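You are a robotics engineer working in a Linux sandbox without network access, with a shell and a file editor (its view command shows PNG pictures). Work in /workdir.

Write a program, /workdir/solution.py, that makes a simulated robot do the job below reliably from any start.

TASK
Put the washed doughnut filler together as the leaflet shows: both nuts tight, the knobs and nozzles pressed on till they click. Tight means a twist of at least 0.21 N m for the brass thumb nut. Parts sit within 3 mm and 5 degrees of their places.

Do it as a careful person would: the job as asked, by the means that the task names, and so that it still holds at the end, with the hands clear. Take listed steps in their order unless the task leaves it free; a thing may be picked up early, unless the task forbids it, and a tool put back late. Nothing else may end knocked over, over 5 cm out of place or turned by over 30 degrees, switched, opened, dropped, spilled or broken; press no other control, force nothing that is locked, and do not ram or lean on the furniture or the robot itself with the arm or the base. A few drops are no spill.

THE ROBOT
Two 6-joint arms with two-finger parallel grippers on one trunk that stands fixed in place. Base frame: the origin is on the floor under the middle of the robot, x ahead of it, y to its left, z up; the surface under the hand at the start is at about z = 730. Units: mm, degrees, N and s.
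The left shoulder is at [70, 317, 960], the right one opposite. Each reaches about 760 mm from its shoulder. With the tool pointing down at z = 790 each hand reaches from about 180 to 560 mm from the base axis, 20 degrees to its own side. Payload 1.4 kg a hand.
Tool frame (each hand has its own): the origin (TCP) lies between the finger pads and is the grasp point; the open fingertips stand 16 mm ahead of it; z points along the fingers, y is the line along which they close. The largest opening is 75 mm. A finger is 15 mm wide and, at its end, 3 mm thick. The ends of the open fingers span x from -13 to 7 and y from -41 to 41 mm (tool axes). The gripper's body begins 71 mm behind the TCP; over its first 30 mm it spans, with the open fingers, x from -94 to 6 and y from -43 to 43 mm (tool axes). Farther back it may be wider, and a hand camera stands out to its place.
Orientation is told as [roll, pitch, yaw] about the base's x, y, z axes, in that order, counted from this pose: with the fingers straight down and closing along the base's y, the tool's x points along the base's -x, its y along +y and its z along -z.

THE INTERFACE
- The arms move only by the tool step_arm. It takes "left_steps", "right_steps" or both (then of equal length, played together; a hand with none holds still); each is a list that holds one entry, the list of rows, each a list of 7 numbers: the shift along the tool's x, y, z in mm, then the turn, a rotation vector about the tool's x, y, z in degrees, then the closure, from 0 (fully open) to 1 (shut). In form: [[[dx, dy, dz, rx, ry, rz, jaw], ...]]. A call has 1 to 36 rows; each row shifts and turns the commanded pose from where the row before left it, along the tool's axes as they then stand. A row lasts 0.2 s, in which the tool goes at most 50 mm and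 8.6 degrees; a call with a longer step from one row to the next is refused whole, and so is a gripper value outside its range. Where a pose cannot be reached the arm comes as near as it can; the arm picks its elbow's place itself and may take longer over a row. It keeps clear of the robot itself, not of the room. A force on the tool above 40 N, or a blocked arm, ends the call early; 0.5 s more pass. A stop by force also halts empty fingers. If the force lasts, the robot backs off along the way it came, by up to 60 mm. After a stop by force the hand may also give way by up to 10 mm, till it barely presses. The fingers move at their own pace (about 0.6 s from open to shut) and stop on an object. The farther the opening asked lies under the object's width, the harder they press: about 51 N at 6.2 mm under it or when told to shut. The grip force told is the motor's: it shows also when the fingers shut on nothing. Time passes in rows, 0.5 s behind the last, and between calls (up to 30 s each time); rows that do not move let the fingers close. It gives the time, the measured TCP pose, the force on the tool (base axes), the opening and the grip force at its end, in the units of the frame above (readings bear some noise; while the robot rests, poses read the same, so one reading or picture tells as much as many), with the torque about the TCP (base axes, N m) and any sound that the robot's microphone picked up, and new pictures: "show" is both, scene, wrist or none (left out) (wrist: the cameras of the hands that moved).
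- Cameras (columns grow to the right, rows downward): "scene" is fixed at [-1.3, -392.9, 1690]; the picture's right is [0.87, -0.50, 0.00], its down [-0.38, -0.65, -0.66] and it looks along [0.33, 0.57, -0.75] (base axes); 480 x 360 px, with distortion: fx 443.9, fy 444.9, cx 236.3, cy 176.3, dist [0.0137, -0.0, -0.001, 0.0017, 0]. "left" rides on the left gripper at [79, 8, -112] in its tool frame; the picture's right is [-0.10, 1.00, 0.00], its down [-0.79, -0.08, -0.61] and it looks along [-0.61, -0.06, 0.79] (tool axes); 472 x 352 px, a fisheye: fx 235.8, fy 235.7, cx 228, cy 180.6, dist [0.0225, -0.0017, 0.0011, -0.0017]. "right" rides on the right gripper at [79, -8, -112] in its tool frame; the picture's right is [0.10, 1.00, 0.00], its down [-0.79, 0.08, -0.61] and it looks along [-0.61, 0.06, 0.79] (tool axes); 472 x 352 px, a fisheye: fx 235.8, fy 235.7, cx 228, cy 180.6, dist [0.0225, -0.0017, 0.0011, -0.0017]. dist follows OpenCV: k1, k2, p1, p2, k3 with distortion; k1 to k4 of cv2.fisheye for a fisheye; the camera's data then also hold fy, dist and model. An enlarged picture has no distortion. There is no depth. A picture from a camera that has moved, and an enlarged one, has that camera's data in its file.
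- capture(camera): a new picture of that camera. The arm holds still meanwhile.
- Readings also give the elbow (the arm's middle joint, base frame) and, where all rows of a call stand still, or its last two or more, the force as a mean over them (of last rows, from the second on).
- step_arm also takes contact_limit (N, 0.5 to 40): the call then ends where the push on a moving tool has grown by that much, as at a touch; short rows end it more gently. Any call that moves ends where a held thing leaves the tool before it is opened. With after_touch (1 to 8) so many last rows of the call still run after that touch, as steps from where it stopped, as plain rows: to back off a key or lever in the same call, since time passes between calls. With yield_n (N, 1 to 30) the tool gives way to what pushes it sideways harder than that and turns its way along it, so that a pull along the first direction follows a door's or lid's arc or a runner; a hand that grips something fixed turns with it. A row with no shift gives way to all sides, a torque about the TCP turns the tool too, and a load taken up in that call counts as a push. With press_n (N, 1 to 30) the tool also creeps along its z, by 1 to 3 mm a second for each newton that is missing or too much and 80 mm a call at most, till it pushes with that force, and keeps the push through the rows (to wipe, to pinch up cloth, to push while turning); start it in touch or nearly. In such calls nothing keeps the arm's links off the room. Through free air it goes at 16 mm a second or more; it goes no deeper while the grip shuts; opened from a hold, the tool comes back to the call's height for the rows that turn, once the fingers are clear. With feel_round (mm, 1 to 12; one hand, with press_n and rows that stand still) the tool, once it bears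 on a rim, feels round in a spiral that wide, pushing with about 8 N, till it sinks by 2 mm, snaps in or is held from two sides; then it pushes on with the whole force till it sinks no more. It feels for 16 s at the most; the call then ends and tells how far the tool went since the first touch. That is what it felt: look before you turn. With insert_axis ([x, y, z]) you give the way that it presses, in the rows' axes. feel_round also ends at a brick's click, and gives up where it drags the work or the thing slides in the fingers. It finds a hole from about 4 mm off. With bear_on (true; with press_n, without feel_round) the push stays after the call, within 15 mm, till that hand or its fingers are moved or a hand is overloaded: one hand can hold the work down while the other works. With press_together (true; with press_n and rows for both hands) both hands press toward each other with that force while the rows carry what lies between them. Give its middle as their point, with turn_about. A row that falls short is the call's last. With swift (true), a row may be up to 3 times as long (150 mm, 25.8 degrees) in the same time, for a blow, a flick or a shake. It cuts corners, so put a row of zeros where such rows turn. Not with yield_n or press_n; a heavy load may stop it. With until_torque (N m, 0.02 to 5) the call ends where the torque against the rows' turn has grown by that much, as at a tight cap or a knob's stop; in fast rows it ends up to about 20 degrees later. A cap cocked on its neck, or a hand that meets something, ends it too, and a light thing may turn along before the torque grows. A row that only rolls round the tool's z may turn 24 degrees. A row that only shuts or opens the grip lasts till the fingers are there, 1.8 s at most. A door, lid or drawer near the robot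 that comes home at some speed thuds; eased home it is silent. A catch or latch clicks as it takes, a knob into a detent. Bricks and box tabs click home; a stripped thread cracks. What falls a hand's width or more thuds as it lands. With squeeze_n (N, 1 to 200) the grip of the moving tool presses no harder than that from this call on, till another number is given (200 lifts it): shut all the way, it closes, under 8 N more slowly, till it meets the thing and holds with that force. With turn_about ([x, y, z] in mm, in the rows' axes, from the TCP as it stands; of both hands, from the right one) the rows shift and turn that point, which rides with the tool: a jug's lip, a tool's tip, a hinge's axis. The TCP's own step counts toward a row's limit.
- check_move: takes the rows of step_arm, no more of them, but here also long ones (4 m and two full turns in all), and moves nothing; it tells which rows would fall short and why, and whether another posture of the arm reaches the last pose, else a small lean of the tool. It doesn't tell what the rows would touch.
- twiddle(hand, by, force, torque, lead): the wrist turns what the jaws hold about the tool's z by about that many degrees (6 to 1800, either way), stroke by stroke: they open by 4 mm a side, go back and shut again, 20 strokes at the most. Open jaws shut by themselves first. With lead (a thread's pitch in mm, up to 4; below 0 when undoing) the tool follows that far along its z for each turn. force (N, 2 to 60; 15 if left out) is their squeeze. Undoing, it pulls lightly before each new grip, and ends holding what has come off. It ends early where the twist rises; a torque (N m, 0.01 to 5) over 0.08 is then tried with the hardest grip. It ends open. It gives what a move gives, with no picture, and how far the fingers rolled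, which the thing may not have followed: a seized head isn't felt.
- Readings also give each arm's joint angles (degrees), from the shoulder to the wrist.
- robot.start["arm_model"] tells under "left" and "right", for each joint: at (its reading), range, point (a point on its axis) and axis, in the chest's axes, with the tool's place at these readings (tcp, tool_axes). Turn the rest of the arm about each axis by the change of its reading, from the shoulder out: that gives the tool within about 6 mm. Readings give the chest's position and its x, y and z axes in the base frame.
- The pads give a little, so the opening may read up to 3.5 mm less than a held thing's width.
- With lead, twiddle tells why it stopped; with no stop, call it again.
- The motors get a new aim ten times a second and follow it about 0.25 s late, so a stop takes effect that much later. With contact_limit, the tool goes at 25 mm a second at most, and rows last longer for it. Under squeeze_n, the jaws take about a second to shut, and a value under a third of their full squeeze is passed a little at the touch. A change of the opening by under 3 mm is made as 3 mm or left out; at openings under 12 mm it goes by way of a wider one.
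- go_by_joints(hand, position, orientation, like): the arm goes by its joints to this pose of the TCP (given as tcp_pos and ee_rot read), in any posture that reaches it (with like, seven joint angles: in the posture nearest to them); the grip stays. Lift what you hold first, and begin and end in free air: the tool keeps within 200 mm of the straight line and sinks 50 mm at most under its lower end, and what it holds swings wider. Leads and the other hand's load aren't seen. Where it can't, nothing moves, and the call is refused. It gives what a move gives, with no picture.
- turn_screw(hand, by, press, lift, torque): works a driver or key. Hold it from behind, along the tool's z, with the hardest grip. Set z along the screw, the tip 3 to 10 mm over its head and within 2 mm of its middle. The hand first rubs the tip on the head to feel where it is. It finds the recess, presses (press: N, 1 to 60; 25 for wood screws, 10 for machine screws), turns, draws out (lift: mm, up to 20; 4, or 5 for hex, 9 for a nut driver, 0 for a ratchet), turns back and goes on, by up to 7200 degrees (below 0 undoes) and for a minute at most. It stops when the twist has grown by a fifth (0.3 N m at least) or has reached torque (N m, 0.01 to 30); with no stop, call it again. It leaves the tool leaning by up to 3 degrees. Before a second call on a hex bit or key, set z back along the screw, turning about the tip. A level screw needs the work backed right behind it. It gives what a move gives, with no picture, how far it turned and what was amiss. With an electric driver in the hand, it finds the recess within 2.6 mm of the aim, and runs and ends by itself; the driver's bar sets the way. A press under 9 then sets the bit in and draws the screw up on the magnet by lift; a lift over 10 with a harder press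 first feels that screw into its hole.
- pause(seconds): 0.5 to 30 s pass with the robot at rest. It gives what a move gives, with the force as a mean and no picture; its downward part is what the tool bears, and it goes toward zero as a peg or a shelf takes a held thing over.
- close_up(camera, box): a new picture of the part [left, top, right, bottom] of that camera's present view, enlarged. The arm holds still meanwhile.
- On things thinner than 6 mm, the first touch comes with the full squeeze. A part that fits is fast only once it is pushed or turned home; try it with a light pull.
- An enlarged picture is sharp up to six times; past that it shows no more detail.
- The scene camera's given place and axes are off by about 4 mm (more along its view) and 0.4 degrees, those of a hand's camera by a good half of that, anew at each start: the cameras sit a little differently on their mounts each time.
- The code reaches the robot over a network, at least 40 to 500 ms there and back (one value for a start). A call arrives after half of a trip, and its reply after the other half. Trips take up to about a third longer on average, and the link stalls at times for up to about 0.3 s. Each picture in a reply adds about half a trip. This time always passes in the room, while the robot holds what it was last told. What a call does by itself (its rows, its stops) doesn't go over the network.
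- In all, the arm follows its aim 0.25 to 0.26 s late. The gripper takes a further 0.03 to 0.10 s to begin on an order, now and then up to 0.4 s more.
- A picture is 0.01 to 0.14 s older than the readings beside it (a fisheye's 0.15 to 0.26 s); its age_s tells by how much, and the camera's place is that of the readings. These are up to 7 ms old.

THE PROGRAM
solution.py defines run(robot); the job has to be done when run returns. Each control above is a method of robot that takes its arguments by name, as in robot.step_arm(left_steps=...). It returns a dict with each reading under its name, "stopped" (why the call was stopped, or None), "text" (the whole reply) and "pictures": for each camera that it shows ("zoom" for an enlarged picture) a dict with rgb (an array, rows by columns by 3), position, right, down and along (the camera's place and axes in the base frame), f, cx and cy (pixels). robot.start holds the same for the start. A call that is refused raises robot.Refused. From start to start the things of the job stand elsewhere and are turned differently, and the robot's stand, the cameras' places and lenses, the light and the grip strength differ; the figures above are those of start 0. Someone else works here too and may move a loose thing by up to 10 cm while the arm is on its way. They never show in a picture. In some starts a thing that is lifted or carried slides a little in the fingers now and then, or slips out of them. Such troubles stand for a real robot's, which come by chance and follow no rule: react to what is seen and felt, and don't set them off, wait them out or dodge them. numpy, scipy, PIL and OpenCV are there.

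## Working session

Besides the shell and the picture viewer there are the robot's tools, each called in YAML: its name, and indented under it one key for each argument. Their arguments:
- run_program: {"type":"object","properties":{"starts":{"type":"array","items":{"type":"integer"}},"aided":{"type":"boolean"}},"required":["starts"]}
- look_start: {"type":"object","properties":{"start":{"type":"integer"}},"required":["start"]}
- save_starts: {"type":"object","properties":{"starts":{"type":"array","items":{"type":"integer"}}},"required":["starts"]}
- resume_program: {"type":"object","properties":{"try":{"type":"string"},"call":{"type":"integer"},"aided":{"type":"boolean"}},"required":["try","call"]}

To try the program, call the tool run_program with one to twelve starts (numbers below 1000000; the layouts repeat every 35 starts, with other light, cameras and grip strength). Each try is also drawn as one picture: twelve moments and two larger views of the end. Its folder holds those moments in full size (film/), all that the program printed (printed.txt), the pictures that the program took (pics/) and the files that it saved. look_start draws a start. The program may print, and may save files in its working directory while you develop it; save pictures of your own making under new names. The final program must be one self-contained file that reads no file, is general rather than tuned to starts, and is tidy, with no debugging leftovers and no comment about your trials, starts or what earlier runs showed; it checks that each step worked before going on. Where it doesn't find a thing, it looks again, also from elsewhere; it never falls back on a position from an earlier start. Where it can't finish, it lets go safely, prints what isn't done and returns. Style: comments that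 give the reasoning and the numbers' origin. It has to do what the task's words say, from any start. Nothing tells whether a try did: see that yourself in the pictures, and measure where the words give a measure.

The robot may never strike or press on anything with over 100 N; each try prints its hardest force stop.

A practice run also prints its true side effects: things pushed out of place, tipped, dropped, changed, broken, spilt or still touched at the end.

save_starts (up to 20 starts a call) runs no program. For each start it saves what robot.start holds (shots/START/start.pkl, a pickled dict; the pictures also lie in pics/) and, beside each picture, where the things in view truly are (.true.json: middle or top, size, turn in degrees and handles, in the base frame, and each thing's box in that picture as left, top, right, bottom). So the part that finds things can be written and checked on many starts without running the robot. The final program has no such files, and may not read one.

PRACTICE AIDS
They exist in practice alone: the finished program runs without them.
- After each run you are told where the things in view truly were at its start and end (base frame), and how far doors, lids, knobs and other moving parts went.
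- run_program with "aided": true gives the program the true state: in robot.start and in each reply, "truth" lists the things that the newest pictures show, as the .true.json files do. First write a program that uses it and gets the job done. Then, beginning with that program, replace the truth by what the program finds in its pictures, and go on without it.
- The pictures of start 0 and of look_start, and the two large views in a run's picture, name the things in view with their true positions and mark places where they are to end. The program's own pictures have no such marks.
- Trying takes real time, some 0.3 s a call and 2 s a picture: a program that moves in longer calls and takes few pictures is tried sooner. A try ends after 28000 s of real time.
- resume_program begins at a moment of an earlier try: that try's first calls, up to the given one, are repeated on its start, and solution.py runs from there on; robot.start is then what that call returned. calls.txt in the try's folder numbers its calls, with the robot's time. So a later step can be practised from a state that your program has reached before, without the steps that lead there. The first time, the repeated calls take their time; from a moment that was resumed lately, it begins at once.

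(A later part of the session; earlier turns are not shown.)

```bash
cd /workdir && cat src/f_arm.py src/h_grasp.py
```

```text
# ---------------------------------------------------------------------------------------------
# An arm
# ---------------------------------------------------------------------------------------------
DOWN = np.diag([-1.0, 1, -1, 1])    # the tool with its fingers straight down
# From robot.start["arm_model"]: the way to each joint, its axis, and the way on to the TCP.
LINKS = shift([(0, 0, 0), (20, 0, 0), (0, 0, 264), (245, 0, 60), (0, 0, -74), (0, 0, 0)])
AXES = np.array([Z, Y, Y, Y, X, Z])
FLANGE = shift((-44, 0, -166.3)) @ DOWN
# The joints' ranges, counted from those links, less 4 degrees for the readings' errors.
LOWEST, HIGHEST = np.array([[-140, -84, -62, -174, -84, -114], [140, 114, 81, -6, 84, 114]])
# The joints are springs (N m a degree, from the force readings), and stick till their aim leads
# by the angles of FRICTION. Sideways the tool gives some 5 mm for a newton, so it is pushed by
# leading each joint's aim by just the angle that the wanted force takes.
STIFFNESS = np.radians([80, 80, 80, 10, 10, 10])
FRICTION = np.array([0.18, 0.38, 0.28, 0.33, 0.16, 0.2])
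LEVERS = np.array([6, 7, 6, 3, 3, 1.5])    # about how far the hand moves for a degree of each joint
# A finger from its tip backward: z, how far it reaches toward -x, and how thick it is.
FINGER = np.array([(16, -8.5, 2.8), (11, -12.5, 3.7), (6, -16, 4.5), (0, -20.5, 5.5), (-7, -27, 6.7),
                   (-15, -34, 8.7), (-25, -43, 13), (-36, -56, 18), (-49, -85, 22), (-62, -92, 22)])


def finger_shape(side):
    """The outline that a finger shows its camera; y counts from the finger's inner face."""
    shape = Shape(2.5)
    inner = [(3, 0.15, 16), (-8, 0.15, 16), (-19, 0.15, 1.5), (-42, 1.6, -24.5)]
    outer = [(4.5, 2.8, 16), (5, 7.6, -12.5), (4.2, 17.3, -37)]
    for corners in np.array(inner) * [1, side, 1], np.array(outer) * [1, side, 1]:
        for a, b in zip(corners, corners[1:]):
            shape.line(a, b)
    shape.line((3.7, 0.5 * side, 16), (3.7, 2.3 * side, 16))
    return shape


def hand_spheres():
    """Spheres (x, y, z, radius) that cover the hand, each with the side to which it opens."""
    rows = []
    for z in (14.6, 10.5, 6, 1, -5, -12, -21, -32, -44, -57):
        far, thick = (np.interp(-z, -FINGER[:, 0], FINGER[:, i]) for i in (1, 2))
        r = thick / 2
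        rows += [(x, side * r, z, r, side) for side in (1, -1)
                 for x in np.linspace(far + r, 5 - r, 3 if z > 0 else 4)]
    rows += [(x, side * y, z, 2, side) for x, z in ((-85, -48), (-93, -55), (-93, -63))    # the fingers' heels
             for y in (2, 20) for side in (1, -1)]
    # Farther from the fingertips the pose is less sure, so these are 3 mm larger than the parts.
    rows += [(x, side * 24, -74, 3, side) for x in (-94, -44, 6) for side in (1, -1)]      # carriers
    rows += [(*corner, 3, 0) for corner in lattice((-94, 6), (-43, 43), (-71, -101))]      # palm
    rows += [(*middle, 23, 0) for middle in lattice((-75, -44, -13), (-24, 24), [-89])]
    rows += [(-44, 0, -125, 34, 0), (-44, 0, -166, 37, 0), (-85, 0, -120, 22, 0)]          # motors
    rows += [(85, y, -123, 21, 0) for y in (-9, 9)] + [(x, 0, -112, 14, 0) for x in (20, 48)]    # camera
    rows += [(x, y, z, 4, 0) for x, z in ((88, -102), (101, -128), (69, -119)) for y in (-26, 26)]
    return np.array(rows)


HAND = hand_spheres()
# The corners of camera, fingers and palm that the robot keeps off its own stand.
CORNERS = np.array([(x, 8 + side * 18, z) for x, z in ((88, -102), (94, -115), (101, -128), (75, -148)) for side in (1, -1)]
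                   + [(x, side * y, z) for side in (1, -1) for x, y, z in
                      ((6, 20, 16), (6, 25, -14), (6, 42, -55), (6, 43, -100), (-92, 42, -52))], float)
FOREARM = np.array([(x, 0, 60.0) for x in (65, 125, 185, 245)])


def joints_of(poses, shoulder):
    """Joint angles for tool poses, as the motors would read them; NaN where out of reach."""
    wrist = apply(poses, np.array([[-44, 0, -166.3]]))[..., 0, :] - shoulder
    swivel = np.degrees(np.arctan2(wrist[..., 1], wrist[..., 0]))
    axes = turn(Z, -swivel) @ poses @ DOWN
    pitch = np.arctan2(axes[..., 0, 2], axes[..., 2, 2])
    out = norm(wrist[..., :2]) - 20 + 74 * np.sin(pitch)
    up = wrist[..., 2] + 74 * np.cos(pitch)
    forearm = np.hypot(245, 60)
    cosine = (out ** 2 + up ** 2 - 264 ** 2 - forearm ** 2) / (2 * 264 * forearm)
    bend = np.arccos(np.where(np.abs(cosine) < 1, cosine, np.nan))
    lean = np.arctan2(out, up) - np.arctan2(forearm * np.sin(bend), 264 + forearm * np.cos(bend))
    elbow = bend + np.arctan2(60, 245) - np.pi / 2
    angles = [lean, elbow, pitch - lean - elbow, np.arcsin(np.clip(-axes[..., 1, 2], -1, 1)),
              np.arctan2(axes[..., 1, 0], axes[..., 1, 1])]
    return np.stack([swivel, *np.degrees(angles)], -1)


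def leeway(joints):
    """How far the joint nearest to its limit is from it; below 0 where out of reach."""
    return np.nan_to_num(np.minimum(joints - LOWEST, HIGHEST - joints).min(-1), nan=-90)


class Mishap(Exception):
    """A step did not go as meant."""


class Arm:
    # What is left of the readings' error once the joints' offsets are known. It changes over
    # some 100 mm of travel.
    WOBBLE = (0.7, 0.7, 0.7, 0.17, 0.17, 0.17)

    def __init__(self, robot, scene, side):
        self.robot, self.scene, self.side = robot, scene, side
        self.shoulder = np.array([60.0, 300 if side == "left" else -300, 960])
        # Each joint reads up to a few degrees wrong, and the whole arm sags a little.
        self.foot = scene.add(None, np.eye(4), (2, 2, 1, 0.7, 0.7, 0))
        self.foot.motion = shift(self.shoulder)
        self.links = []
        for axis in AXES:
            doubt = np.concatenate([[0.6] * 3, 0.25 + 1.4 * axis])
            self.links.append(scene.add(([self.foot] + self.links)[-1], np.eye(4), doubt))
        self.flange = scene.add(self.links[-1], np.eye(4), (2.5, 2.5, 2.5, 0.3, 0.3, 1.5))
        self.flange.motion = FLANGE
        self.hand = scene.add(self.flange, np.eye(4), self.WOBBLE)
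        self.fingers = [Frame(self.hand, np.eye(4), None, finger_shape(side)) for side in (1, -1)]
        self.reading, self.jaw, self.load, self.clicks = None, 0.0, None, 0
        self.read(robot.start)
        self.aims, self.bias = self.joints, np.zeros(6)
        picture = robot.start["pictures"][side]
        mount = shift(picture["position"])
        mount[:3, :3] = Rotation.from_matrix(np.transpose([picture[k] for k in ("right", "down", "along")])).as_matrix()
        self.camera = scene.add(self.hand, inverse(self.reading) @ mount, (2, 2, 2, 0.25, 0.25, 0.25))
        self.lens = View(picture, self.camera, self.blinds())    # to tell what a pose would show
        self.white, self.chance = None, np.random.default_rng(0)

    def read(self, reply):
        """Take in a reply's readings."""
        self.reply, before = reply, self.reading
        self.reading = shift(reply[self.side + "_tcp_pos"])
        angles = Rotation.from_euler("xyz", reply[self.side + "_ee_rot"], degrees=True)
        self.reading[:3, :3] = angles.as_matrix() @ DOWN[:3, :3]
        self.joints = joints_of(self.reading, self.shoulder)
        self.opening = reply[self.side + "_grip_width"]
        for link, motion in zip(self.links, LINKS @ turn(AXES, self.joints)):
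            link.motion = motion
        for finger, side in zip(self.fingers, (1, -1)):
            finger.motion = shift(side * self.opening / 2 * Y)
        if before is not None:
            travel = norm(twist_between(before, self.reading, place_of(before)) * [1, 1, 1, 3, 3, 3])
            self.scene.fade(self.hand, np.exp(-travel / 150), self.WOBBLE)

    def chain(self, joints, true=True):
        """The poses of the six links and of the tool at these joint readings."""
        pose, poses = (self.foot.pose if true else self.foot.motion), []
        for i, link in enumerate(self.links):
            pose = pose @ LINKS[i] @ turn(AXES[i], joints[..., i]) @ (link.local if true else np.eye(4))
            poses.append(pose)
        return poses + [pose @ FLANGE @ (self.flange.local @ self.hand.local if true else np.eye(4))]

    def blinds(self, open_fingers=False):
        """The corners of the hand's parts that stand in its camera's view."""
        wide = self.opening / 2 + 20
        pieces = [np.vstack([lattice((-60, 7), (-wide, 0, wide), [-56]), lattice((-60, 15), (-45, 45), (-75, -130))])]
        if not open_fingers:
            corners = np.array([(x, y, z) for z, far, thick in FINGER for x in (far, 5) for y in (0, thick)])
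            pieces += [(corners + self.opening / 2 * Y) * [1, side, 1] for side in (1, -1)]
        return [apply(self.hand.pose, piece) for piece in pieces]

    def readings_for(self, poses):
        """The joint readings at which the tool truly has these poses."""
        joints = joints_of(poses, self.shoulder)
        for _ in range(2):
            joints = np.where(np.isnan(joints).any(-1, keepdims=True), (LOWEST + HIGHEST) / 2, joints)
            miss = inverse(self.chain(joints)[-1]) @ self.chain(joints, False)[-1]
            joints = joints_of(poses @ miss, self.shoulder)
        return joints

    def spare(self, joints):
        """The leeway in degrees, or the mm left to the stand less 4, whichever is less."""
        links = self.chain(np.nan_to_num(joints), False)
        corners = gap(STAND.solids, apply(links[-1], CORNERS * [1, np.sign(self.shoulder[1]), 1]))
        wrist = gap(STAND.solids, np.stack([place_of(links[3]), place_of(links[4])], -2), 80) - 45
        return np.minimum(leeway(joints), np.minimum(corners.min(-1), wrist.min(-1)) - 4)

    def gaps(self, joints, opening, solids, loaded=False):
        """How far each sphere of the arm, and each point of its load, is from the solids."""
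        links = self.chain(joints)
        hand = HAND[:, :3] + np.multiply.outer(np.divide(opening, 2), HAND[:, 4:] * Y)
        gaps = [gap(solids, apply(links[-1], hand), 57) - HAND[:, 3], gap(solids, apply(links[2], FOREARM), 65) - 45]
        if loaded and self.load:
            gaps.append(gap(solids + STAND.solids, apply(links[-1] @ self.load.local, self.load.shape.hull), 22) - 2)
        return np.concatenate(gaps, -1)

    def call(self, control, **arguments):
        try:
            reply = getattr(self.robot, control)(**arguments)
        except self.robot.Refused as refusal:
            raise Mishap(f"a move was refused: {refusal}") from None
        self.read(reply)
        self.clicks += "snap" in str(reply.get("heard"))
        return reply

    def relax(self):
        """Command the pose that the arm has. That ends any push, and makes the command known."""
        self.aims, reply = self.joints, self.reply
        self.call("go_by_joints", hand=self.side, position=list(reply[self.side + "_tcp_pos"]),
                  orientation=list(reply[self.side + "_ee_rot"]))

    def play(self, aims, **options):
        """Command these joint angles, one row for each set."""
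        poses = self.chain(np.array([self.aims, *aims]), False)[-1]
        steps = inverse(poses[:-1]) @ poses[1:]
        rows = np.column_stack([place_of(steps), turn_of(steps), [self.jaw] * len(steps)])
        self.aims = aims[-1]
        for first in range(0, len(rows), 36):
            options[self.side + "_steps"] = [rows[first:first + 36].tolist()]
            reply = self.call("step_arm", **options)
            stopped = reply["stopped"] or ("out of reach" in reply["text"] and "the arm fell short")
            if stopped:
                self.relax()
            if self.load and self.opening < min(self.load.gripped - 3, 0.75 * self.load.gripped):
                part, self.load = self.load, None
                self.scene.lose(part)
                raise Mishap(f"the {part.kind.name} slipped out of the fingers")
            if stopped:
                raise Mishap(stopped)

    def grip(self, opening, squeeze=200):
        self.jaw = float(np.clip(1 - opening / 75, 0, 1))
        self.play([self.aims], squeeze_n=squeeze)

    def give(self, force, point, torque=0 * Z):
        """How far each joint's aim has to lead for a force at a point (N) and a torque (N m)."""
        links = np.array(self.chain(self.joints)[:6])
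        axes = (links[:, :3, :3] @ AXES[..., None])[..., 0]
        return (np.cross(axes, point - place_of(links)) @ force / 1000 + axes @ torque) / STIFFNESS

    def sag(self):
        """The lead that carries the arm's unbalanced weight and its load."""
        return self.bias + (self.give(self.load.kind.weight * Z, place_of(self.load.pose)) if self.load else 0)

    def steer(self, corners, pace, rest=1, **options):
        """Take the aims through these corners at `pace` mm a row, setting off and stopping gently."""
        aims = np.vstack([np.linspace(a, b, 40) for a, b in zip([self.aims, *corners], corners)])
        poses = self.chain(aims, False)[-1]
        steps = inverse(poses[:-1]) @ poses[1:]
        # A degree counts as 5 mm, which keeps a row under its limits of 50 mm and 8.6 degrees.
        way = np.cumsum([0, *np.maximum(norm(place_of(steps)), 5 * norm(turn_of(steps)))])
        count = np.arange(int(way[-1] / pace) + 3)
        speeds = np.minimum(np.minimum(count, count[::-1]) + 1, 3)
        marks = way[-1] * np.cumsum([*speeds, *[0] * rest]) / speeds.sum()
        self.play(np.transpose([np.interp(marks, way, angles) for angles in aims.T]), **options)

    def thrust(self, force, point):
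        """Push for a moment. Leading the arm that far for longer would be taken for a blocked arm."""
        rise = np.linspace(0, 1, 2 + int(norm(force) / 4))    # 4 N take up to 35 mm and 7.5 degrees
        self.play(self.aims + np.outer([*rise[1:], 1, 1, *rise[-2::-1]], self.give(force, point)))

    def follow(self, corners, pace, **options):
        """Go through these joint readings in free air. Each aim leads by the joint's friction."""
        corners, start, sag = np.array(corners), self.joints, self.sag()
        legs = np.diff([start, *corners], axis=0)
        lead, leads = (self.aims - start - sag).clip(-FRICTION / 2, FRICTION / 2), []
        for leg in legs:
            lead = np.where(np.abs(leg) > 0.1, FRICTION * np.tanh(leg / 0.25), lead)
            leads.append(lead)
        self.steer(corners + leads + sag, pace, **options)
        miss = corners[-1] - self.joints
        if np.abs(miss).max() > 3:
            self.relax()
            raise Mishap("the arm did not get where it was sent")
        self.bias = (self.bias + 0.2 * miss).clip(-1.5, 1.5)

    def glide(self, target, pace=12):
        """Go straight to a pose near by."""
        count = 1 + int(norm(place_of(target) - place_of(self.hand.pose)) / 15)
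        joints = self.readings_for(between(self.hand.pose, target, np.linspace(0, 1, count + 1)[1:]))
        if self.spare(joints).min() < -6:
            raise Mishap("a pose is out of reach")
        self.follow(joints, pace)

    def settle(self, target, within, tries=4):
        """Glide to a pose, and again as long as the joints' friction leaves the tool off it."""
        for _ in range(tries):
            self.glide(target, 8)
            miss = twist_between(self.hand.pose, target, place_of(target))
            note("settle", miss)
            if norm(miss[:3] * [1, 1, 0.6]) < within and norm(miss[3:]) < within:
                break

    def travel(self, target):
        """Go to a pose by way of two corners, which are bred at random till the way is short and clear."""
        ends = np.array([self.joints, self.readings_for(target)])
        solids, opening = self.scene.solids([self.load]), max(self.opening, 75 * (1 - self.jaw))
        if self.spare(ends[1]) < -4:
            raise Mishap("a pose is out of reach")

        def room(joints):
            return np.concatenate([self.gaps(joints, opening, solids, True), self.spare(joints)[..., None] + 10], -1)

        def judge(starts, stops, shares):
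            """The costs of legs, and by how much they come too near to things."""
            joints = starts[..., None, :] + shares[:, None] * (stops - starts)[..., None, :]
            gaps, from_ends = room(joints), norm((joints[..., None, :] - ends) * LEVERS)[..., None]
            # All should keep 18 mm off and must keep 7, but near an end no more than it does there.
            lack = ((at_ends + 0.15 * from_ends).min(-2).clip(max=18) - gaps).clip(0)
            fault = ((at_ends + 0.02 * from_ends - 1).min(-2).clip(max=7) - gaps).clip(0).max(-1).sum(-1)
            return norm((stops - starts) * LEVERS) * (1 + (lack.max(-1) ** 2).mean(-1) / 4) + 300 * fault, fault

        # Leaning the shoulder back lifts the hand, and bending the elbow draws it in.
        lifts = [(0, -lean, bend, lean - bend, 0, 0) for lean, bend in ((0, 0), (8, 0), (18, 0), (30, 8), (42, 20), (8, -15))]
        corners, at_ends = ends + list(itertools.product(lifts, lifts)), room(ends)
        near_end, between_corners = np.linspace(0.2, 1, 10) ** 2, np.linspace(0, 1, 8 + int(norm(np.diff(ends.T).T * LEVERS)[0] / 25))
        for generation in range(30):
            corners = corners.clip(LOWEST - 2, HIGHEST + 2)
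            costs, faults = np.sum(judge(ends, corners, near_end), 2) + judge(corners[:, 0], corners[:, 1], between_corners)
            best = costs.argmin()
            length = norm(np.diff([ends[0], *corners[best], ends[1]], axis=0) * LEVERS).sum()
            if not faults[best] and costs[best] < (1.3 + 0.3 * generation) * length + 30:
                note("travel", generation, length, costs[best])
                return self.follow([*corners[best], ends[1]], (28 if self.load else 38) / (1 + (costs[best] > 2 * length + 30)))
            steps = np.geomspace(2, 150, 24)[:, None, None] * self.chance.normal(size=(24, 2, 6)) / LEVERS
            corners = np.concatenate([corners[[best]], corners[best] + steps * (self.chance.random((24, 2, 1)) < 0.7)])
        raise Mishap("there is no clear way")
# ---------------------------------------------------------------------------------------------
# Grasps. A part is taken with a grasp that also suits the place it goes to; if there is none,
# it is first put down somewhere else, or another way up, by either arm.
# ---------------------------------------------------------------------------------------------
BACK_OFF = 45.0   # the hand comes and goes along its fingers by this much


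class Grasp:
    """The tool's pose in a part's frame, the width that it spans, and how far it opens for it."""

    def __init__(self, pose, width, opening, cost=0.0):
        self.pose, self.width, self.opening, self.cost = pose, width, opening, cost


@functools.cache
def grasps_of(kind):
    """The fingers close across the part's length at one of its holds, at any pitch."""
    # Where on the pads the part is pinched (x, z), and the cost: the tips are for parts that lie low.
    pinches = [(-3, 8, 0), (-1, 11.5, 0.4)] + [(0, 9.5, 0)] * (kind is NUT) + [(1, 12.5, 3)] * (kind in (BALL, NUT))
    pitches = [0] if kind is BALL else range(-170, 190, 10) if kind.is_round else range(-50, 60, 10)
    if kind is NUT:
        pitches = [*pitches, *lattice((-45, -35, 35, 45), (0, 180)).sum(1)]
    if kind is NOZZLE:   # there is little room between the clamp plate and the robot's stand
        pitches = [*range(-120, -50, 10), *range(-45, 50, 15), *np.arange(50, 101, 2.5), 110, 120]
    frames = [((shift(along * Z) if kind.is_round else shift(along * Y) @ turn(Z, 90)) @ turn(Y, pitch), width, cost)
              for along, width, cost in kind.holds for pitch in pitches]
    if kind in (BARREL, NUT):   # end to end, for one that lies far away
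        frames.append((turn(X, 90), kind.size[2], 2))
    grasps = [Grasp(frame @ DOWN @ shift((-x, 0, -z)), width, min(75, width + play), cost + tips + tight)
              for frame, width, cost in frames for x, z, tips in pinches for play, tight in ((15, 0), (8, 1.5))]
    return np.array([g for g in grasps if (
        gap(kind.shape.solids, apply(g.pose, HAND[:, :3] + g.width / 2 * HAND[:, 4:] * Y), 50) > HAND[:, 3] - 0.6).all()])


# The shut fingers with the back of either one, which slopes by 9 degrees, flat on a nozzle's tip.
PRODS = [Grasp(shift(35 * Z) @ turn(X, side * 99) @ shift((5, side * 4.5, -6)), 0, 0) for side in (1, -1)]


def efforts(arm, kind, grasps, pose, way_out, solids, wanted=True):
    """What each wanted grasp costs on a part at this pose, which comes free by the shift `way_out`.

    A part looks the same in all its spins, so the best one counts; its tool pose is given too.
    """
    tools = pose @ kind.spins @ np.array([grasp.pose for grasp in grasps])[:, None]
    costs = 3 * (1 + tools[..., 2, 2])    # the fingers had best point down
    costs[(costs > 3.3) | (leeway(joints_of(tools, arm.shoulder)) < -4) | ~np.reshape(wanted, (-1, 1))] = np.inf
    openings = np.array([grasp.opening for grasp in grasps])
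    for lift, back in (0, 0), (1, 0), (0, 1), (0.4, 0), (0, 0.4):
        alive = np.nonzero(np.isfinite(costs))
        if not len(alive[0]):
            break
        stations = shift(lift * way_out) @ tools[alive] @ shift(-back * BACK_OFF * Z)
        joints = arm.readings_for(stations)
        spare, gaps = arm.spare(joints), arm.gaps(np.nan_to_num(joints), openings[alive[0]], solids)
        cost = ((7 - gaps).clip(0) ** 2).sum(1) / 120 + (15 - spare).clip(0) ** 2 / 200
        if back == 1:   # from here the camera has to see the part
            cost += 3 * ~in_sight(solids, place_of(stations @ arm.camera.local), place_of(pose))
        costs[alive] += np.where((spare < 0) | (gaps.min(1) < 0.8), np.inf, cost)
    return costs.min(1), tools[np.arange(len(grasps)), costs.argmin(1)]
```

```bash
cd /workdir && cat src/c_parts.py src/g_search.py
```

```text
# ---------------------------------------------------------------------------------------------
# The kit. Sizes are the parts' own, in mm, measured in pictures; where they lie is looked up.
# The body's and the trays' origins lie on the bench, x pointing away from the robot.
# ---------------------------------------------------------------------------------------------
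BENCH = 730.0
ROW = (0.0, 55.0, -55.0)     # seats, spigots, holes and pockets all come at this pitch
STUDS = (102.0, -102.0)
CRADLES = ((-93.3, 74), (-93.3, 129), (41.7, 129))
# Colours as shares of red, green and blue, with the bench as white.
GREY, RED, BRASS, BLUE = (0.33, 0.33, 0.34), (0.68, 0.16, 0.16), (0.53, 0.39, 0.08), (0.15, 0.32, 0.53)


def body_shape():
    shape = Shape()
    shape.box((-32.8, 32.8), (-120.3, 120.3), (32, 75), [75], True)    # valve block
    shape.line((-32.8, -120, 32), (-32.8, 120, 32))
    shape.box((-38.5, 121), (-130, 130), (0, 6.3), [6.3])              # foot
    shape.box((-26, 106), (-100, 100), (6, 32))                        # red plinth
    shape.box((30, 116), (-76, 76), (30, 110))                         # hopper
    shape.box((55, 119), (-82.7, 82.7), (100, 135.5), [135.5])
    for y in ROW:   # a barrel's seat, and the spigot in front of it
        shape.ring((0, y, 75), 19.2)
        shape.lathe([(11, 32.8, 11, 37), (5, 37, 5, 51)], [(11, 37), (3.7, 52.6)],
                    shift((0, y, 50.6)) @ turn(Y, -90))
    for y in STUDS:
        shape.lathe([(3.3, 75, 3.3, 136), (4, 136, 4, 151)], [(3.4, 152)], shift(y * Y))
    return shape


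def deep_tray_shape():
    shape = Shape(7)
    shape.box((-85.2, 205.3), (-87.5, 87.5), (0, 20), [0.8, 20])
    for y in ROW:
        shape.ring((-60, y, 20), 6.9)
        shape.ring((75, y, 20), 20)
    return shape


def flat_tray_shape():
    shape = Shape(7)
    shape.box((-140, 140.5), (-86.2, 154.6), (0, 11.7), [0.8, 11.7])
    for x in (-30, 30):   # rails under the plate and the bar
        shape.box((x - 4, x + 4), (-85, 28), (11, 24))
    for x, y in CRADLES:   # a rib under each nozzle's tube
        shape.box((x - 18, x - 12), (y - 8, y + 8), (11, 16))
    return shape


def leaflet_shape():
    """The leaflet on its stand, leaning back by 30 degrees: its outline and printed grid."""
    shape, lean = Shape(12), turn(Y, 30)
    shape.box((0, 20), (-214, 214), (0, 306), frame=lean)
    lines = [((-213, z), (213, z)) for z in (3, 100, 188, 276, 305)]
    lines += [((y, low), (y, 276)) for y, low in ((213, 3), (101.5, 12), (0, 100), (-101.5, 100), (-213, 3))]
    for ends in lines:
        shape.line(*apply(lean, np.array([(0, y, z) for y, z in ends])))
    return shape


def room_shape():
    """What stands round the body, which is bolted to the bench: bench, walls, the other kit."""
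    shape = Shape(12)
    shape.box((-225, 500), (-1100, 560), (-40, 0))
    shape.line((-225, -450, 0), (-225, 540, 0))
    shape.box((-800, 500), (550, 600), (-40, 800))
    shape.box((480, 530), (-1100, 560), (-40, 800))
    shape.box((-180, 400), (-1000, -465), (0, 25))
    shape.box((-150, 400), (-1000, -480), (0, 90))
    return shape


def stand_shape():
    """The robot's own stand, in the base frame: as large as check_move takes it to be."""
    shape = Shape()
    shape.box((-150, 167), (-440, 440), (763, 860))
    shape.lathe([(35, 860, 35, 1700)])
    for y in (300, -300):
        shape.lathe([(50, 860, 50, 930), (70, 930, 70, 1030)], frame=shift((60, y, 0)))
    return shape


# The loose parts have their origin in their middle and their z upward as they are put on.
def ball_shape():
    shape = Shape()
    shape.radius = 9.5
    shape.lathe([(6.5, -6.5, 6.5, 6.5)])
    shape.cones = []
    return shape


def barrel_shape():
    """The wall mirrors the bench and hardly shows, so most samples go to the rim and the hole."""
    shape = Shape(5, 6)
    shape.lathe([(18, -30, 18, 30)])
    for r, z, count in (17.8, 29.6, 24), (14.5, 30, 40), (18, -29.5, 20), (5.5, -30, 20):
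        shape.ring(z * Z, r, count=count)
    return shape


def nut_shape():
    shape = Shape(3)
    shape.lathe([(14.4, -3, 14.4, 8), (8, -8, 8, -3)], [(14.4, 8), (14.4, -3), (4.3, 8), (7.5, -8), (4.5, -8)])
    return shape


def piston_shape():
    shape = Shape(4)
    shape.lathe([(13.5, -59.5, 13.5, 36), (3.7, 36, 3.7, 58)], [(13.5, 36), (2.6, 59.5), (13.5, -58.5)])
    return shape


def knob_shape():
    shape = Shape(3)
    shape.lathe([(10.8, -12.5, 10.8, 2), (11.8, 2, 11.8, 9), (12, 9, 8, 12.5)], [(10.8, -11.2), (11.8, 9)])
    return shape


def nozzle_shape():
    shape = Shape(4)
    shape.lathe([(11, -35, 11, -13), (11, -13, 3.9, -5.2), (3.9, -5.2, 3.9, 27), (3.9, 27, 2.7, 35)],
                [(11, -34.7), (11, -19.2), (2.7, 35), (1.9, 35)])
    return shape


def slab_shape(width, length, holes):
    shape = Shape()
    shape.box((-width / 2, width / 2), (-length / 2, length / 2), (-6, 6), [-5.7, 5.7])
    for y, r in holes:
        shape.ring((0, y, 6), r)
    return shape


class Kind:
    """A sort of part: shape, colour, the poses that look the same, and the ways it can rest."""

    def __init__(self, name, shape, colour, size, weight, holds, is_round=True, lying=90):
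        self.name, self.shape, self.colour, self.size = name, shape, np.array(colour), np.array(size, float)
        self.weight, self.is_round = weight, is_round     # in N
        self.holds = holds     # where along its length it may be gripped, its width there, and a cost
        # How far it is lifted straight up: out of a holder, or just off the bench.
        self.lift = (10 if name in ("ball", "barrel", "nut") else 25) * Z
        self.spins = turn(Z, np.arange(0, 360, 15 if is_round else 180))
        if shape.radius:
            self.spins = (self.spins[:, None] @ turn(Y, [-50, -45, -40, -35, -30, -20, -10, 0, 10, 20, 30, 35, 40, 45, 50])).reshape(-1, 4, 4)
        self.rests = [np.eye(4)] if shape.radius else [np.eye(4), turn(X, 180), turn(Y, lying)]

    def height(self, pose):
        """How far the part's middle is above its lowest point."""
        up = pose[2, :3]
        if not self.shape.cones:
            return self.shape.radius or np.abs(up) @ self.size / 2
        return (np.reshape([cone[1:] for cone in self.shape.cones], (-1, 2)) @ [norm(up[:2]), -up[2]]).max()


BODY, LEAFLET, ROOM, STAND = body_shape(), leaflet_shape(), room_shape(), stand_shape()
DEEP_TRAY, FLAT_TRAY = deep_tray_shape(), flat_tray_shape()
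BALL = Kind("ball", ball_shape(), RED, (19, 19, 19), 0, [(0, 19, 0)])
BARREL = Kind("barrel", barrel_shape(), GREY, (36, 36, 60), 1.8, [(16, 36, 0), (0, 36, 0.3), (-16, 36, 3)])
NUT = Kind("nut", nut_shape(), BRASS, (28, 28, 16), 0.6, [(2.5, 28, 0), (5, 28, 3), (0, 28, 3)])
PISTON = Kind("piston", piston_shape(), GREY, (27, 27, 119), 0.7, [(24, 27, 0), (0, 27, 1)])
KNOB = Kind("knob", knob_shape(), GREY, (24, 24, 25), 0.1, [(3, 24, 0)])
NOZZLE = Kind("nozzle", nozzle_shape(), GREY, (22, 22, 70), 0.1,
              [(-22, 22, 0), (4, 7.8, 0.5), (24, 7.8, 1), (27, 7.8, 1.2), (30, 7.8, 2)],
              lying=99.8)    # on the bench it rests on its cup and its tip
PLATE = Kind("plate", slab_shape(50, 236, [(y, 14.4) for y in ROW] + [(y, 4.8) for y in STUDS]),
             GREY, (50, 236, 12), 2.5, [(0, 50, 0), (12, 50, 1), (-12, 50, 1)], False)
BAR = Kind("bar", slab_shape(26, 150, [(y, 4.8) for y in ROW]),
           RED, (26, 150, 12), 0.6, [(y, 26, abs(y) / 25) for y in (0, 14, -14, 52, -52)], False)
KINDS = [BALL, NUT, BAR, PLATE, PISTON, NOZZLE, KNOB, BARREL]    # the easiest to see come first

# What each tray is made to hold, and where.
DEEP_TRAY_HOLDS = ([(KNOB, shift((0, y, 32.5))) for y in ROW]
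                   + [(PISTON, shift((165, y, 65.5))) for y in ROW])
FLAT_TRAY_HOLDS = ([(PLATE, shift((0, 0, 30)) @ turn(Z, 90)), (BAR, shift((0, -68, 30)) @ turn(Z, 90))]
                   + [(NOZZLE, shift((x, y, 20.3)) @ turn(Y, -90)) for x, y in CRADLES])


# ---------------------------------------------------------------------------------------------
# Finding things: outlines are tried all over the bench, and the best few are fitted.
# ---------------------------------------------------------------------------------------------
def visible_outline(group, eye, most):
    """Up to `most` edge samples that a group of (shape, pose) shows to the eye."""
    points, tangents = (np.concatenate(a) for a in zip(*[shape.outline(pose, eye) for shape, pose in group]))
    seen = np.flatnonzero(in_sight([s for shape, pose in group for s in shape.solids_at(pose)], points, eye))
    seen = seen[np.linspace(0, len(seen) - 1, min(most, len(seen))).astype(int)]
    return points[seen], tangents[seen]


def peaks(scores, places, count, apart):
    """The indices of the best scores whose places are at least `apart` from each other."""
    scores, found = scores.copy(), []
    while len(found) < count and len(scores) and scores.max() > 0:
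        found.append(np.argmax(scores))
        scores[norm(places - places[found[-1]]) < apart] = 0
    return found


def find_fixture(scene, views, frames, xs, ys, share=0.37):
    """Look for the body, a tray (with what it holds) or the leaflet, within these ranges."""
    for view in views:
        view.pose = view.camera.pose
    places = lattice(np.arange(*xs, 6), np.arange(*ys, 6), [BENCH])
    places = places[np.any([view.shows(places) for view in views], 0)]
    if not len(places):
        return
    middle, yaws, votes = places.mean(0), np.arange(-24, 25, 4), []
    for yaw in yaws:
        frames[0].local = shift(middle) @ turn(Z, yaw)
        group = [(frame.shape, frame.pose) for frame in frames]
        sums, counts = np.sum([view.votes(*visible_outline(group, view.eye, 160), places - middle, 3)
                               for view in views], 0)
        votes.append(sums / np.maximum(160, counts.max()))
    votes, before, results = np.array(votes), scene.save(), []
    for i in peaks(votes.max(0) - 0.15, places, 3, 12):
        pose = shift(places[i]) @ turn(Z, yaws[votes[:, i].argmax()])
        scene.reset(frames[0], None, pose, (30, 30, 0.2, 0.05, 0.05, 6))
        tally = scene.fit(scene.things + frames, views, 8, 4)
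        matched, expected = sum(tally[frame] for frame in frames)
        note("fixture", frames[0].pose, votes[:, i].max(), matched, expected)
        # A true match finds about half of its edges, a false one under a third.
        if matched > share * expected and expected > 0.3 * sum(len(frame.shape.edges) for frame in frames):
            results.append((matched, scene.save()))
        scene.restore(before)
    if results:
        scene.restore(max(results, key=lambda result: result[0])[1])
        scene.things += frames
    for view in views:
        view.pose = view.camera.pose


def floor_at(solids, places):
    """The height of what a part would rest on at these places: the highest level top."""
    floor = np.full(len(places), BENCH)
    for frame, half, is_round in solids:
        if not is_round and frame[2, 2] > 0.99 and half[2] < 100:
            over = (np.abs((places - place_of(frame)) @ frame[:3, :2]) < half[:2]).all(1)
            floor[over] = np.maximum(floor[over], frame[2, 3] + half[2])
    return floor


def attitudes_of(kind):
    """The ways a part may lie, as (turn, whether it leans on something)."""
    ways = []
    for rest in kind.rests:
        upright = kind.is_round and abs(rest[2, 2]) > 0.5
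        ways += [(turn(Z, yaw) @ rest, False) for yaw in ([0] if upright else range(0, 360 if kind is NOZZLE else 180, 15))]
    if kind.is_round and kind is not BALL:
        ways += [(turn(Z, yaw) @ turn(Y, tilt), True)
                 for tilt, step in ((25, 45), (63, 24)) for yaw in range(0, 360, step)]
    return ways


def guesses(kind, views, solids, places):
    """For each place, the level and the leaning pose that the views support best, with scores."""
    floor = floor_at(solids, places)
    middles = np.column_stack([places[:, :2], floor + kind.size.min() / 2 + 0.3 * np.ptp(kind.size)])
    room = gap(solids, middles, 12)
    seen = np.array([(room > 0.3 * kind.size.min()) & view.shows(middles) & (norm(middles - view.eye) < 620)
                     for view in views])
    for row, view in zip(seen, views):
        row[row] = in_sight(solids, middles[row], view.eye)
    tints, busy = (np.sum(seen * values, 0) / np.maximum(seen.sum(0), 1) for values in (
        [view.tint(middles, kind.colour) for view in views], [view.busy(middles) for view in views]))
    wanted = (tints > (0.15 if (kind.colour == GREY).all() else 0.35)) & (busy > 0.04)
    raised = [solid for solid in solids if solid[1].max() < 400]
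    by_a_prop = np.abs(gap(raised, places + 8 * Z)) < 0.4 * kind.size.max()
    scores, poses = np.zeros((2, len(places))), shift([places, places])
    tiles = (places[:, :2] // 80) @ [1000, 1]
    for tile in np.unique(tiles[wanted]):
        cells = np.flatnonzero(wanted & (tiles == tile))
        middle = middles[cells].mean(0)
        merit = [row[cells].mean() / norm(view.eye - middle) ** 2 for row, view in zip(seen, views)]
        chosen = [i for i in np.argsort(merit)[-4:] if merit[i]]
        for attitude, leans in attitudes_of(kind):
            if leans and not by_a_prop[cells].any():
                continue
            spots = np.column_stack([places[cells, :2], floor[cells] + kind.height(attitude)])
            if leans:   # its low end is then on the bench
                spots[:, 2] = BENCH + kind.height(attitude)
            total = np.zeros((2, len(cells)))
            for i in chosen:
                outline = visible_outline([(kind.shape, shift(middle) @ attitude)], views[i].eye, 40)
                total += views[i].votes(*outline, spots - middle, 2) * seen[i, cells]
            score, row = total[0] / (total[1] + 20) * (by_a_prop[cells] | (not leans)), int(leans)
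            better = score > scores[row, cells]
            scores[row, cells[better]], poses[row, cells[better]] = score[better], shift(spots[better]) @ attitude
    return scores, poses


def likeness(scene, part, views):
    """How well the views bear out a part, from 0 to 1: by its edges, and by its colour.

    Print and patterns match any outline in part, so what matches as well beside it counts less.
    """
    others, skin = scene.solids([part]), apply(part.pose, part.shape.skin)
    matched, expected, tints = 0, 8, [[0.0]]
    for view in views:
        mask = scene.samples(view, [part], others + part.shape.solids_at(part.pose))[0]
        if mask.any():
            pixels, along, across = view.lines(*(a[mask] for a in part.shape.outline(part.pose, view.eye)))
            doubt = np.hypot(1.1, 0.45 * view.focal[0] / norm(view.eye - place_of(part.pose)))
            here, *beside = (view.edges_near((pixels + 5 * doubt * way[:2], along, across),
                                             np.full(len(pixels), doubt))[1] for way in (0 * X, *circle(5)))
            fresh = view.fresh[view.cell(pixels)]
            matched, expected = matched + (here - 0.8 * np.mean(beside, 0)) @ fresh, expected + fresh.sum()
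        tints.append(view.tint(skin[view.shows(skin) & in_sight(others, skin, view.eye)], part.kind.colour))
    return matched / expected * min(1, 0.2 + 1.5 * np.concatenate(tints).mean())


PLAIN = 0.17   # seen from close by, a part has a likeness of 0.25 or more, and an empty place under 0.1


def can_rest(part, solids):
    """Whether a part is outside all solids and, if it is not level, has something to lean on."""
    hull = apply(part.pose, part.shape.hull)
    gaps, tilt = gap(solids, hull), angle(part.pose[:3, 2], Z)
    leans = part.kind is not BALL and abs((tilt + 45) % 90 - 45) > 13
    return -5 < gaps.min() < 6 and (not leans or gaps[hull[:, 2] > hull[:, 2].min() + 7].min() < 6)


# Doubts about a part: in a holder, somehow in a hole, lying level, or leaning on something.
SEATED, SUNK = (0.7, 0.7, 0.3, 0.5, 0.5, 0.5), (1.5, 1.5, 3, 3, 3, 2)
LEVEL, LEANING = (3, 3, 1, 1, 1, 8), (4, 4, 4, 10, 10, 10)


def settle(scene, part, pose, doubt, views, widest=3):
    """Fit a part from a guess at how it lies. Gives its likeness."""
    solids, middle = scene.solids([part]), place_of(pose)
    views = sorted((view for view in views if view.shows(middle)),
                   key=lambda view: norm(view.eye - middle) + 300 * (not in_sight(solids, middle, view.eye)))[:5]
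    scene.set_down(part, pose, doubt)
    scene.fit([part], views, 6, widest)
    return likeness(scene, part, views) * (doubt is SUNK or can_rest(part, solids))


def find_part(scene, part, views, places, tries):
    """Where such a part may lie, as (likeness, pose, doubt)."""
    scores, poses = guesses(part.kind, views, scene.solids([part]), places)
    apart, found = 0.7 * part.kind.size.min(), []
    for i in peaks(scores.max(0) - 0.1, places, tries, apart):
        near = np.flatnonzero(norm(places - places[i]) < apart)
        for row, doubt, credit in (0, LEVEL, 1), (1, LEANING, 0.85):   # a free fit flatters
            j = near[scores[row, near].argmax()]
            if scores[row, j] > 0.6 * scores[:, i].max():
                for pose in [poses[row, j], poses[row, j] @ turn(X, 180)][:len(part.kind.rests)]:
                    found.append((credit * settle(scene, part, pose, doubt, views), part.pose, doubt))
    return found
```

```bash
cd /workdir && cat src/a_math.py src/e_scene.py; cat dev/dry.py; cat lg
```

```text
import copy
import functools
import itertools

import cv2
import numpy as np
from scipy.spatial.transform import Rotation

# ---------------------------------------------------------------------------------------------
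# Poses are 4 x 4 matrices, in mm; every helper also takes stacks of them.
# ---------------------------------------------------------------------------------------------
X, Y, Z = np.eye(3)


def norm(v):
    return np.linalg.norm(v, axis=-1)


def unit(v):
    v = np.asarray(v, float)
    return v / (norm(v)[..., None] + 1e-12)


def shift(v):
    v = np.asarray(v, float)
    pose = np.tile(np.eye(4), v.shape[:-1] + (1, 1))
    pose[..., :3, 3] = v
    return pose


def turn(axis, degrees=1.0):
    """A turn about an axis through the origin; a rotation vector in degrees will do alone."""
    vector = np.asarray(axis, float) * np.asarray(degrees, float)[..., None]
    pose = shift(0 * vector)
    matrices = Rotation.from_rotvec(vector.reshape(-1, 3), degrees=True).as_matrix()
    pose[..., :3, :3] = matrices.reshape(vector.shape + (3,))
    return pose


def turn_of(pose):
    """The rotation vector of a pose, in degrees."""
    vectors = Rotation.from_matrix(pose[..., :3, :3].reshape(-1, 3, 3)).as_rotvec(degrees=True)
    return vectors.reshape(pose.shape[:-2] + (3,))


def place_of(pose):
    return pose[..., :3, 3]


def inverse(pose):
    return np.linalg.inv(pose)


def apply(pose, points):
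    """Rows of points, carried by a pose (or by each of a stack)."""
    return points @ np.swapaxes(pose[..., :3, :3], -1, -2) + pose[..., None, :3, 3]


def nudge(pose, twist, about):
    """The pose after a shift twist[:3] and a turn twist[3:] about a point, in base axes."""
    return shift(about + twist[..., :3]) @ turn(twist[..., 3:]) @ shift(-about) @ pose


def twist_between(start, end, about):
    """The twist that nudges `start` into `end`."""
    step = end @ inverse(start)
    return np.concatenate([apply(step, about[None])[..., 0, :] - about, turn_of(step)], -1)


def between(start, end, shares):
    """Poses on the straight way from one pose to another."""
    shares = np.asarray(shares, float)[..., None]
    about = place_of(start)
    return nudge(start, shares * twist_between(start, end, about), about)


def angle(a, b):
    return np.degrees(np.arccos(np.clip((unit(a) * unit(b)).sum(-1), -1, 1)))


def swing(a, b):
    """The least turn that takes direction a to direction b."""
    axis = np.cross(a, b)
    return turn(unit(axis + 1e-9 * np.cross(a, [0.6, 0.8, 0.1])), angle(a, b))


def lattice(*ranges):
    return np.array(list(itertools.product(*ranges)), float)


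# ---------------------------------------------------------------------------------------------
# What is where. The arms' links, the cameras and all things form a tree of frames whose small
# errors are the state of one Kalman filter; each picture corrects them by the edges it shows.
# ---------------------------------------------------------------------------------------------
class Frame:
    """A pose within a parent: a known motion (a joint, say), then a part that is estimated."""

    def __init__(self, parent, local, slot=None, shape=None):
        self.parent, self.local, self.slot, self.shape = parent, local, slot, shape
        self.motion = np.eye(4)
        self.pivot = place_of(local).copy()

    @property
    def base(self):
        return self.parent.pose @ self.motion if self.parent else self.motion

    @property
    def pose(self):
        return self.base @ self.local


class Scene:
    SIZE = 6 * 52

    def __init__(self):
        self.frames = []
        self.cov = np.zeros((self.SIZE, self.SIZE))
        self.things = []     # the frames that fill space
        self.anchor = self.add(None, np.eye(4), [0] * 6, BODY)    # bolted down: all else is told from it

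    def add(self, parent, local, doubt, shape=None):
        start = 6 * len(self.frames)
        self.frames.append(Frame(parent, local, slice(start, start + 6), shape))
        self.reset(self.frames[-1], parent, local, doubt)
        return self.frames[-1]

    def reset(self, frame, parent, local, doubt, pivot=None):
        """Start a frame afresh; doubt is along and about the parent's axes, in mm and degrees."""
        frame.parent, frame.local = parent, local
        frame.pivot = place_of(local).copy() if pivot is None else pivot
        self.cov[frame.slot] = self.cov[:, frame.slot] = 0
        self.loosen(frame, doubt)

    def set_down(self, frame, pose, doubt):
        self.reset(frame, self.anchor, inverse(self.anchor.pose) @ pose, doubt)

    def lose(self, part):
        """Stop counting on a part. Its frame stays where it was last, as a hint for the search."""
        self.set_down(part, part.pose, [0] * 6)
        self.things.remove(part)

    def loosen(self, frame, doubt):
        self.cov[frame.slot, frame.slot] += np.diag(np.square(doubt))

    def fade(self, frame, share, doubt):
        """Keep only a share of what is known of an error that is `doubt` in size."""
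        frame.local = between(np.eye(4), frame.local, share)
        self.cov[frame.slot] *= share
        self.cov[:, frame.slot] *= share
        self.loosen(frame, np.multiply(doubt, np.sqrt(1 - share ** 2)))

    def save(self):
        return self.cov.copy(), [(f, f.parent, f.local, f.pivot) for f in self.frames]

    def restore(self, state):
        self.cov = state[0].copy()
        for frame, parent, local, pivot in state[1]:
            frame.parent, frame.local, frame.pivot = parent, local, pivot

    def solids(self, without=()):
        return [s for thing in self.things if thing not in without for s in thing.shape.solids_at(thing.pose)]

    def lever(self, frame, about):
        """The matrix that turns the state into this frame's twist about a point."""
        matrix = np.zeros((6, self.SIZE))
        while frame:
            if frame.slot:
                base = frame.base
                axes, arm = base[:3, :3], about - apply(base, frame.pivot[None])[0]
                block = matrix[:, frame.slot]
                block[:3, :3] = block[3:, 3:] = axes
                block[:3, 3:] = np.radians(np.cross(axes.T, arm).T)
            frame = frame.parent
        return matrix

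    def samples(self, view, things, solids):
        """For each thing, which of its edge samples the view should show."""
        points = [thing.shape.outline(thing.pose, view.eye)[0] for thing in things]
        joined = np.concatenate(points)
        seen = view.shows(joined)
        seen[seen] = in_sight(solids, joined[seen], view.eye)
        return np.split(seen, np.cumsum([len(p) for p in points])[:-1])

    def first_guess(self, things, view):
        """The state that explains the sideways shift at which the things' edges match best."""
        masks = self.samples(view, things, self.solids())
        points, tangents = (np.concatenate(a)[np.concatenate(masks)][::3]
                            for a in zip(*[thing.shape.outline(thing.pose, view.eye) for thing in things]))
        if len(points) < 20:
            return np.zeros(self.SIZE)
        about = points.mean(0)
        across = np.linalg.svd(unit(about - view.eye)[None])[2][1:]
        row = across @ (self.lever(things[np.argmax([m.sum() for m in masks])], about) - self.lever(view.camera, about))[:3]
        cov = row @ self.cov @ row.T + 0.3 * np.eye(2)
        shifts = lattice(*[np.linspace(-4, 4, 21)] * 2)
        shifts = shifts[norm(shifts) <= 4] @ np.linalg.cholesky(cov).T
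        votes = view.votes(points, tangents, shifts @ across, 2)[0]
        return self.cov @ row.T @ np.linalg.solve(cov, shifts[np.argmax(votes)])

    def fit(self, things, views, rounds=5, widest=10.0, guess=None):
        """Correct the state by the things' edges. Gives each thing's (matched, expected) samples.

        The search for an edge is as wide as the filter's doubt at first, and narrows each round.
        """
        start = np.array([frame.local for frame in self.frames])
        pivots = np.array([frame.pivot for frame in self.frames])

        def move_to(state):
            for frame, local in zip(self.frames, nudge(start, state.reshape(-1, 6)[:len(start)], pivots)):
                frame.local = local
            for view in views:
                view.pose = view.camera.pose
            return state

        offset = move_to(np.zeros(self.SIZE) if guess is None else guess)
        others = self.solids(things)
        for count in range(rounds):
            tally = {thing: np.zeros(2) for thing in things}
            if count % 3 == 0:
                solids = others + [s for thing in things for s in thing.shape.solids_at(thing.pose)]
                seen = [self.samples(view, things, solids) for view in views]
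            rows, misses = [np.zeros((1, self.SIZE))], [np.zeros(1)]
            for view, masks in zip(views, seen):
                for thing, mask in zip(things, masks):
                    if mask.sum() >= 4:
                        width = max(0, 1 - count / (rounds - 2))
                        row, miss, matched = self.measure(view, thing, mask, widest, width)
                        rows.append(row)
                        misses.append(miss)
                        tally[thing] += matched
            rows, misses = np.concatenate(rows), np.concatenate(misses)
            spread = self.cov @ rows.T
            gain = np.linalg.solve(rows @ spread + np.eye(len(rows)), spread.T).T
            offset = move_to(gain @ (misses + rows @ offset))
        self.cov -= gain @ spread.T
        self.cov = (self.cov + self.cov.T) / 2
        return tally

    def measure(self, view, thing, mask, widest, width):
        """One thing's edges in one view, boiled down to six equations of unit variance."""
        points, tangents = (a[mask] for a in thing.shape.outline(thing.pose, view.eye))
        lines = view.lines(points, tangents)
        moved = view.project(points[:, None] + 0.1 * np.eye(3)) - lines[0][:, None]
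        per_mm = (moved * lines[2][:, None]).sum(2) / 0.1
        about = points.mean(0)
        jacobian = np.hstack([per_mm, np.radians(np.cross(points - about, per_mm))])
        lever = self.lever(thing, about) - self.lever(view.camera, about)
        spread = np.sqrt(((jacobian @ (lever @ self.cov @ lever.T)) * jacobian).sum(1).clip(0))
        # In the end an edge may be off by a pixel, or by the 0.4 mm that the shapes are true to.
        least = np.hypot(1.0, 0.4 * norm(per_mm))
        doubt = least * np.maximum(1, np.minimum(1.3 * spread, widest) / least) ** width
        miss, weight = view.edges_near(lines, doubt)
        scale = 0.6 * np.sqrt(weight) / doubt    # neighbouring samples share their errors
        packed = np.linalg.qr(np.column_stack([jacobian, miss]) * scale[:, None], mode="r")[:6]
        fresh = view.fresh[view.cell(lines[0])]
        return packed[:, :6] @ lever, packed[:, 6], (weight @ fresh, fresh.sum())

    def kept(self, view, things):
        outlines = [(*(a[mask] for a in thing.shape.outline(thing.pose, view.eye)), thing.shape.step)
                    for thing, mask in zip(things, self.samples(view, things, self.solids()))]
        return view.kept(Frame(self.anchor, inverse(self.anchor.pose) @ view.pose), outlines)


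"""Dry run of the geometry (plans and travels) from a checkpoint. dry.py RUNGLOB [ck] [-v]"""
import sys; sys.path.insert(0,'/workdir/dev')
import harness as H
from harness import *
V='-v' in sys.argv; OUT=[]; GEN=[]
def teleport(arm,j):
    arm.joints=arm.aims=np.array(j)
    for link,m in zip(arm.links,LINKS@turn(AXES,arm.joints)): link.motion=m
def follow(self,corners,pace,**o): teleport(self,corners[-1])
def grip(self,opening,squeeze=200): self.jaw=1-opening/75; self.opening=opening
Arm.follow=follow; Arm.grip=grip; Arm.steer=lambda *a,**k:None; Arm.settle=lambda s,t,*a:s.glide(t)
def pick(self,arm,part,grasp,tool,doubt):
    arm.grip(grasp.opening); arm.travel(tool@shift(-BACK_OFF*Z)); arm.glide(tool); arm.grip(grasp.width)
    arm.load,part.grasp=part,grasp; self.scene.reset(part,arm.hand,inverse(grasp.pose),IN_HAND)
def down(self,arm,seat): arm.glide(self.aim(arm,self.above(seat,seat.short)))
def again(self,parts,holes=()):
    for p in parts:
        if p.parent: self.scene.things.append(p); self.left.travel(self.vantages(self.left)[0])
Job.pick=pick; Job.confirm=Job.look=Job.look_close=Job.enter=Job.click=lambda *a,**k:None; Job.slide=down; Job.push=lambda s,a,seat,*x:down(s,a,seat); Job.find_again=again
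def nt(what,*a):
    if what=='plan': OUT.append('%.0f%s%s'%(a[2],'r' if a[0]=='right' else '','>' if a[1] else ''))
    if what=='room': OUT.append('[room %s]'%' '.join('%d%s'%(n,p.kind.name) for n,p in a[0]))
    if what=='push': OUT.append('[push %d]'%a[1])
    if what=='travel': GEN.append(a)
    if V and what!='inhand': print('   ',what,*[fmt(x) for x in a])
H.note=nt
def dry(job):
    sc=job.scene; last=None; arm=job.left
    for seat in job.seats:
        if seat.part: continue
        OUT.append(' '+(seat.kind.name[:3]+':' if seat.kind is not last else '')); last=seat.kind
        try:
            if not job.loose(seat.kind): raise Mishap('none')
            part=job.transfer(job.loose(seat.kind),seat,0)
            if seat.kind is NOZZLE:
                inward=-job.mouth(seat)[:3,2]; costs,tools=efforts(arm,NOZZLE,PRODS,part.pose,-12*inward,sc.solids([part]))
                if not np.isfinite(costs.min()): raise Mishap('prod')
                arm.grip(0); arm.travel(shift(-12*inward)@tools[costs.argmin()]@shift(-25*Z))
        except Mishap as m:
            OUT.append('!!'+str(m)[:30]); part=job.left.load or (job.loose(seat.kind) or [None])[0]
            if part: OUT.append(str(np.round(place_of(inverse(job.body.pose)@part.pose))))
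            job.left.load=job.right.load=None; teleport(job.left,joints_of(tool_at(job.left,25,260,1000,0),job.left.shoulder))
        if part: sc.set_down(part,job.above(seat,-7.8*(seat.kind is NUT)),SUNK); seat.part=part
    g=np.array(GEN); txt=''.join(OUT)+' | gen %.1f max %d len %.0f'%(g[:,0].mean(),g[:,0].max(),g[:,1].mean()); OUT.clear(); GEN.clear(); return txt
if __name__=='__main__':
    a=[x for x in sys.argv[1:] if x!='-v']
    for d in sorted(glob.glob('/workdir/runs/'+a[0])):
        p=d+'/ck_%s.pkl'%(a[1] if len(a)>1 else 'prepared')
        if os.path.exists(p):
            t=time.time(); job=restore(p); print(os.path.basename(d),'x%.0f'%job.body.pose[0,3],dry(job),'%.0fs'%(time.time()-t),flush=True)
#!/bin/bash
# lg RUN [start] : the log without the routine lines
grep -v -e go_by -e settle -e '  look' runs/$(printf %03d $((10#$1)))_start${2:-*}/dev.log | cut -c1-${W:-190}
```

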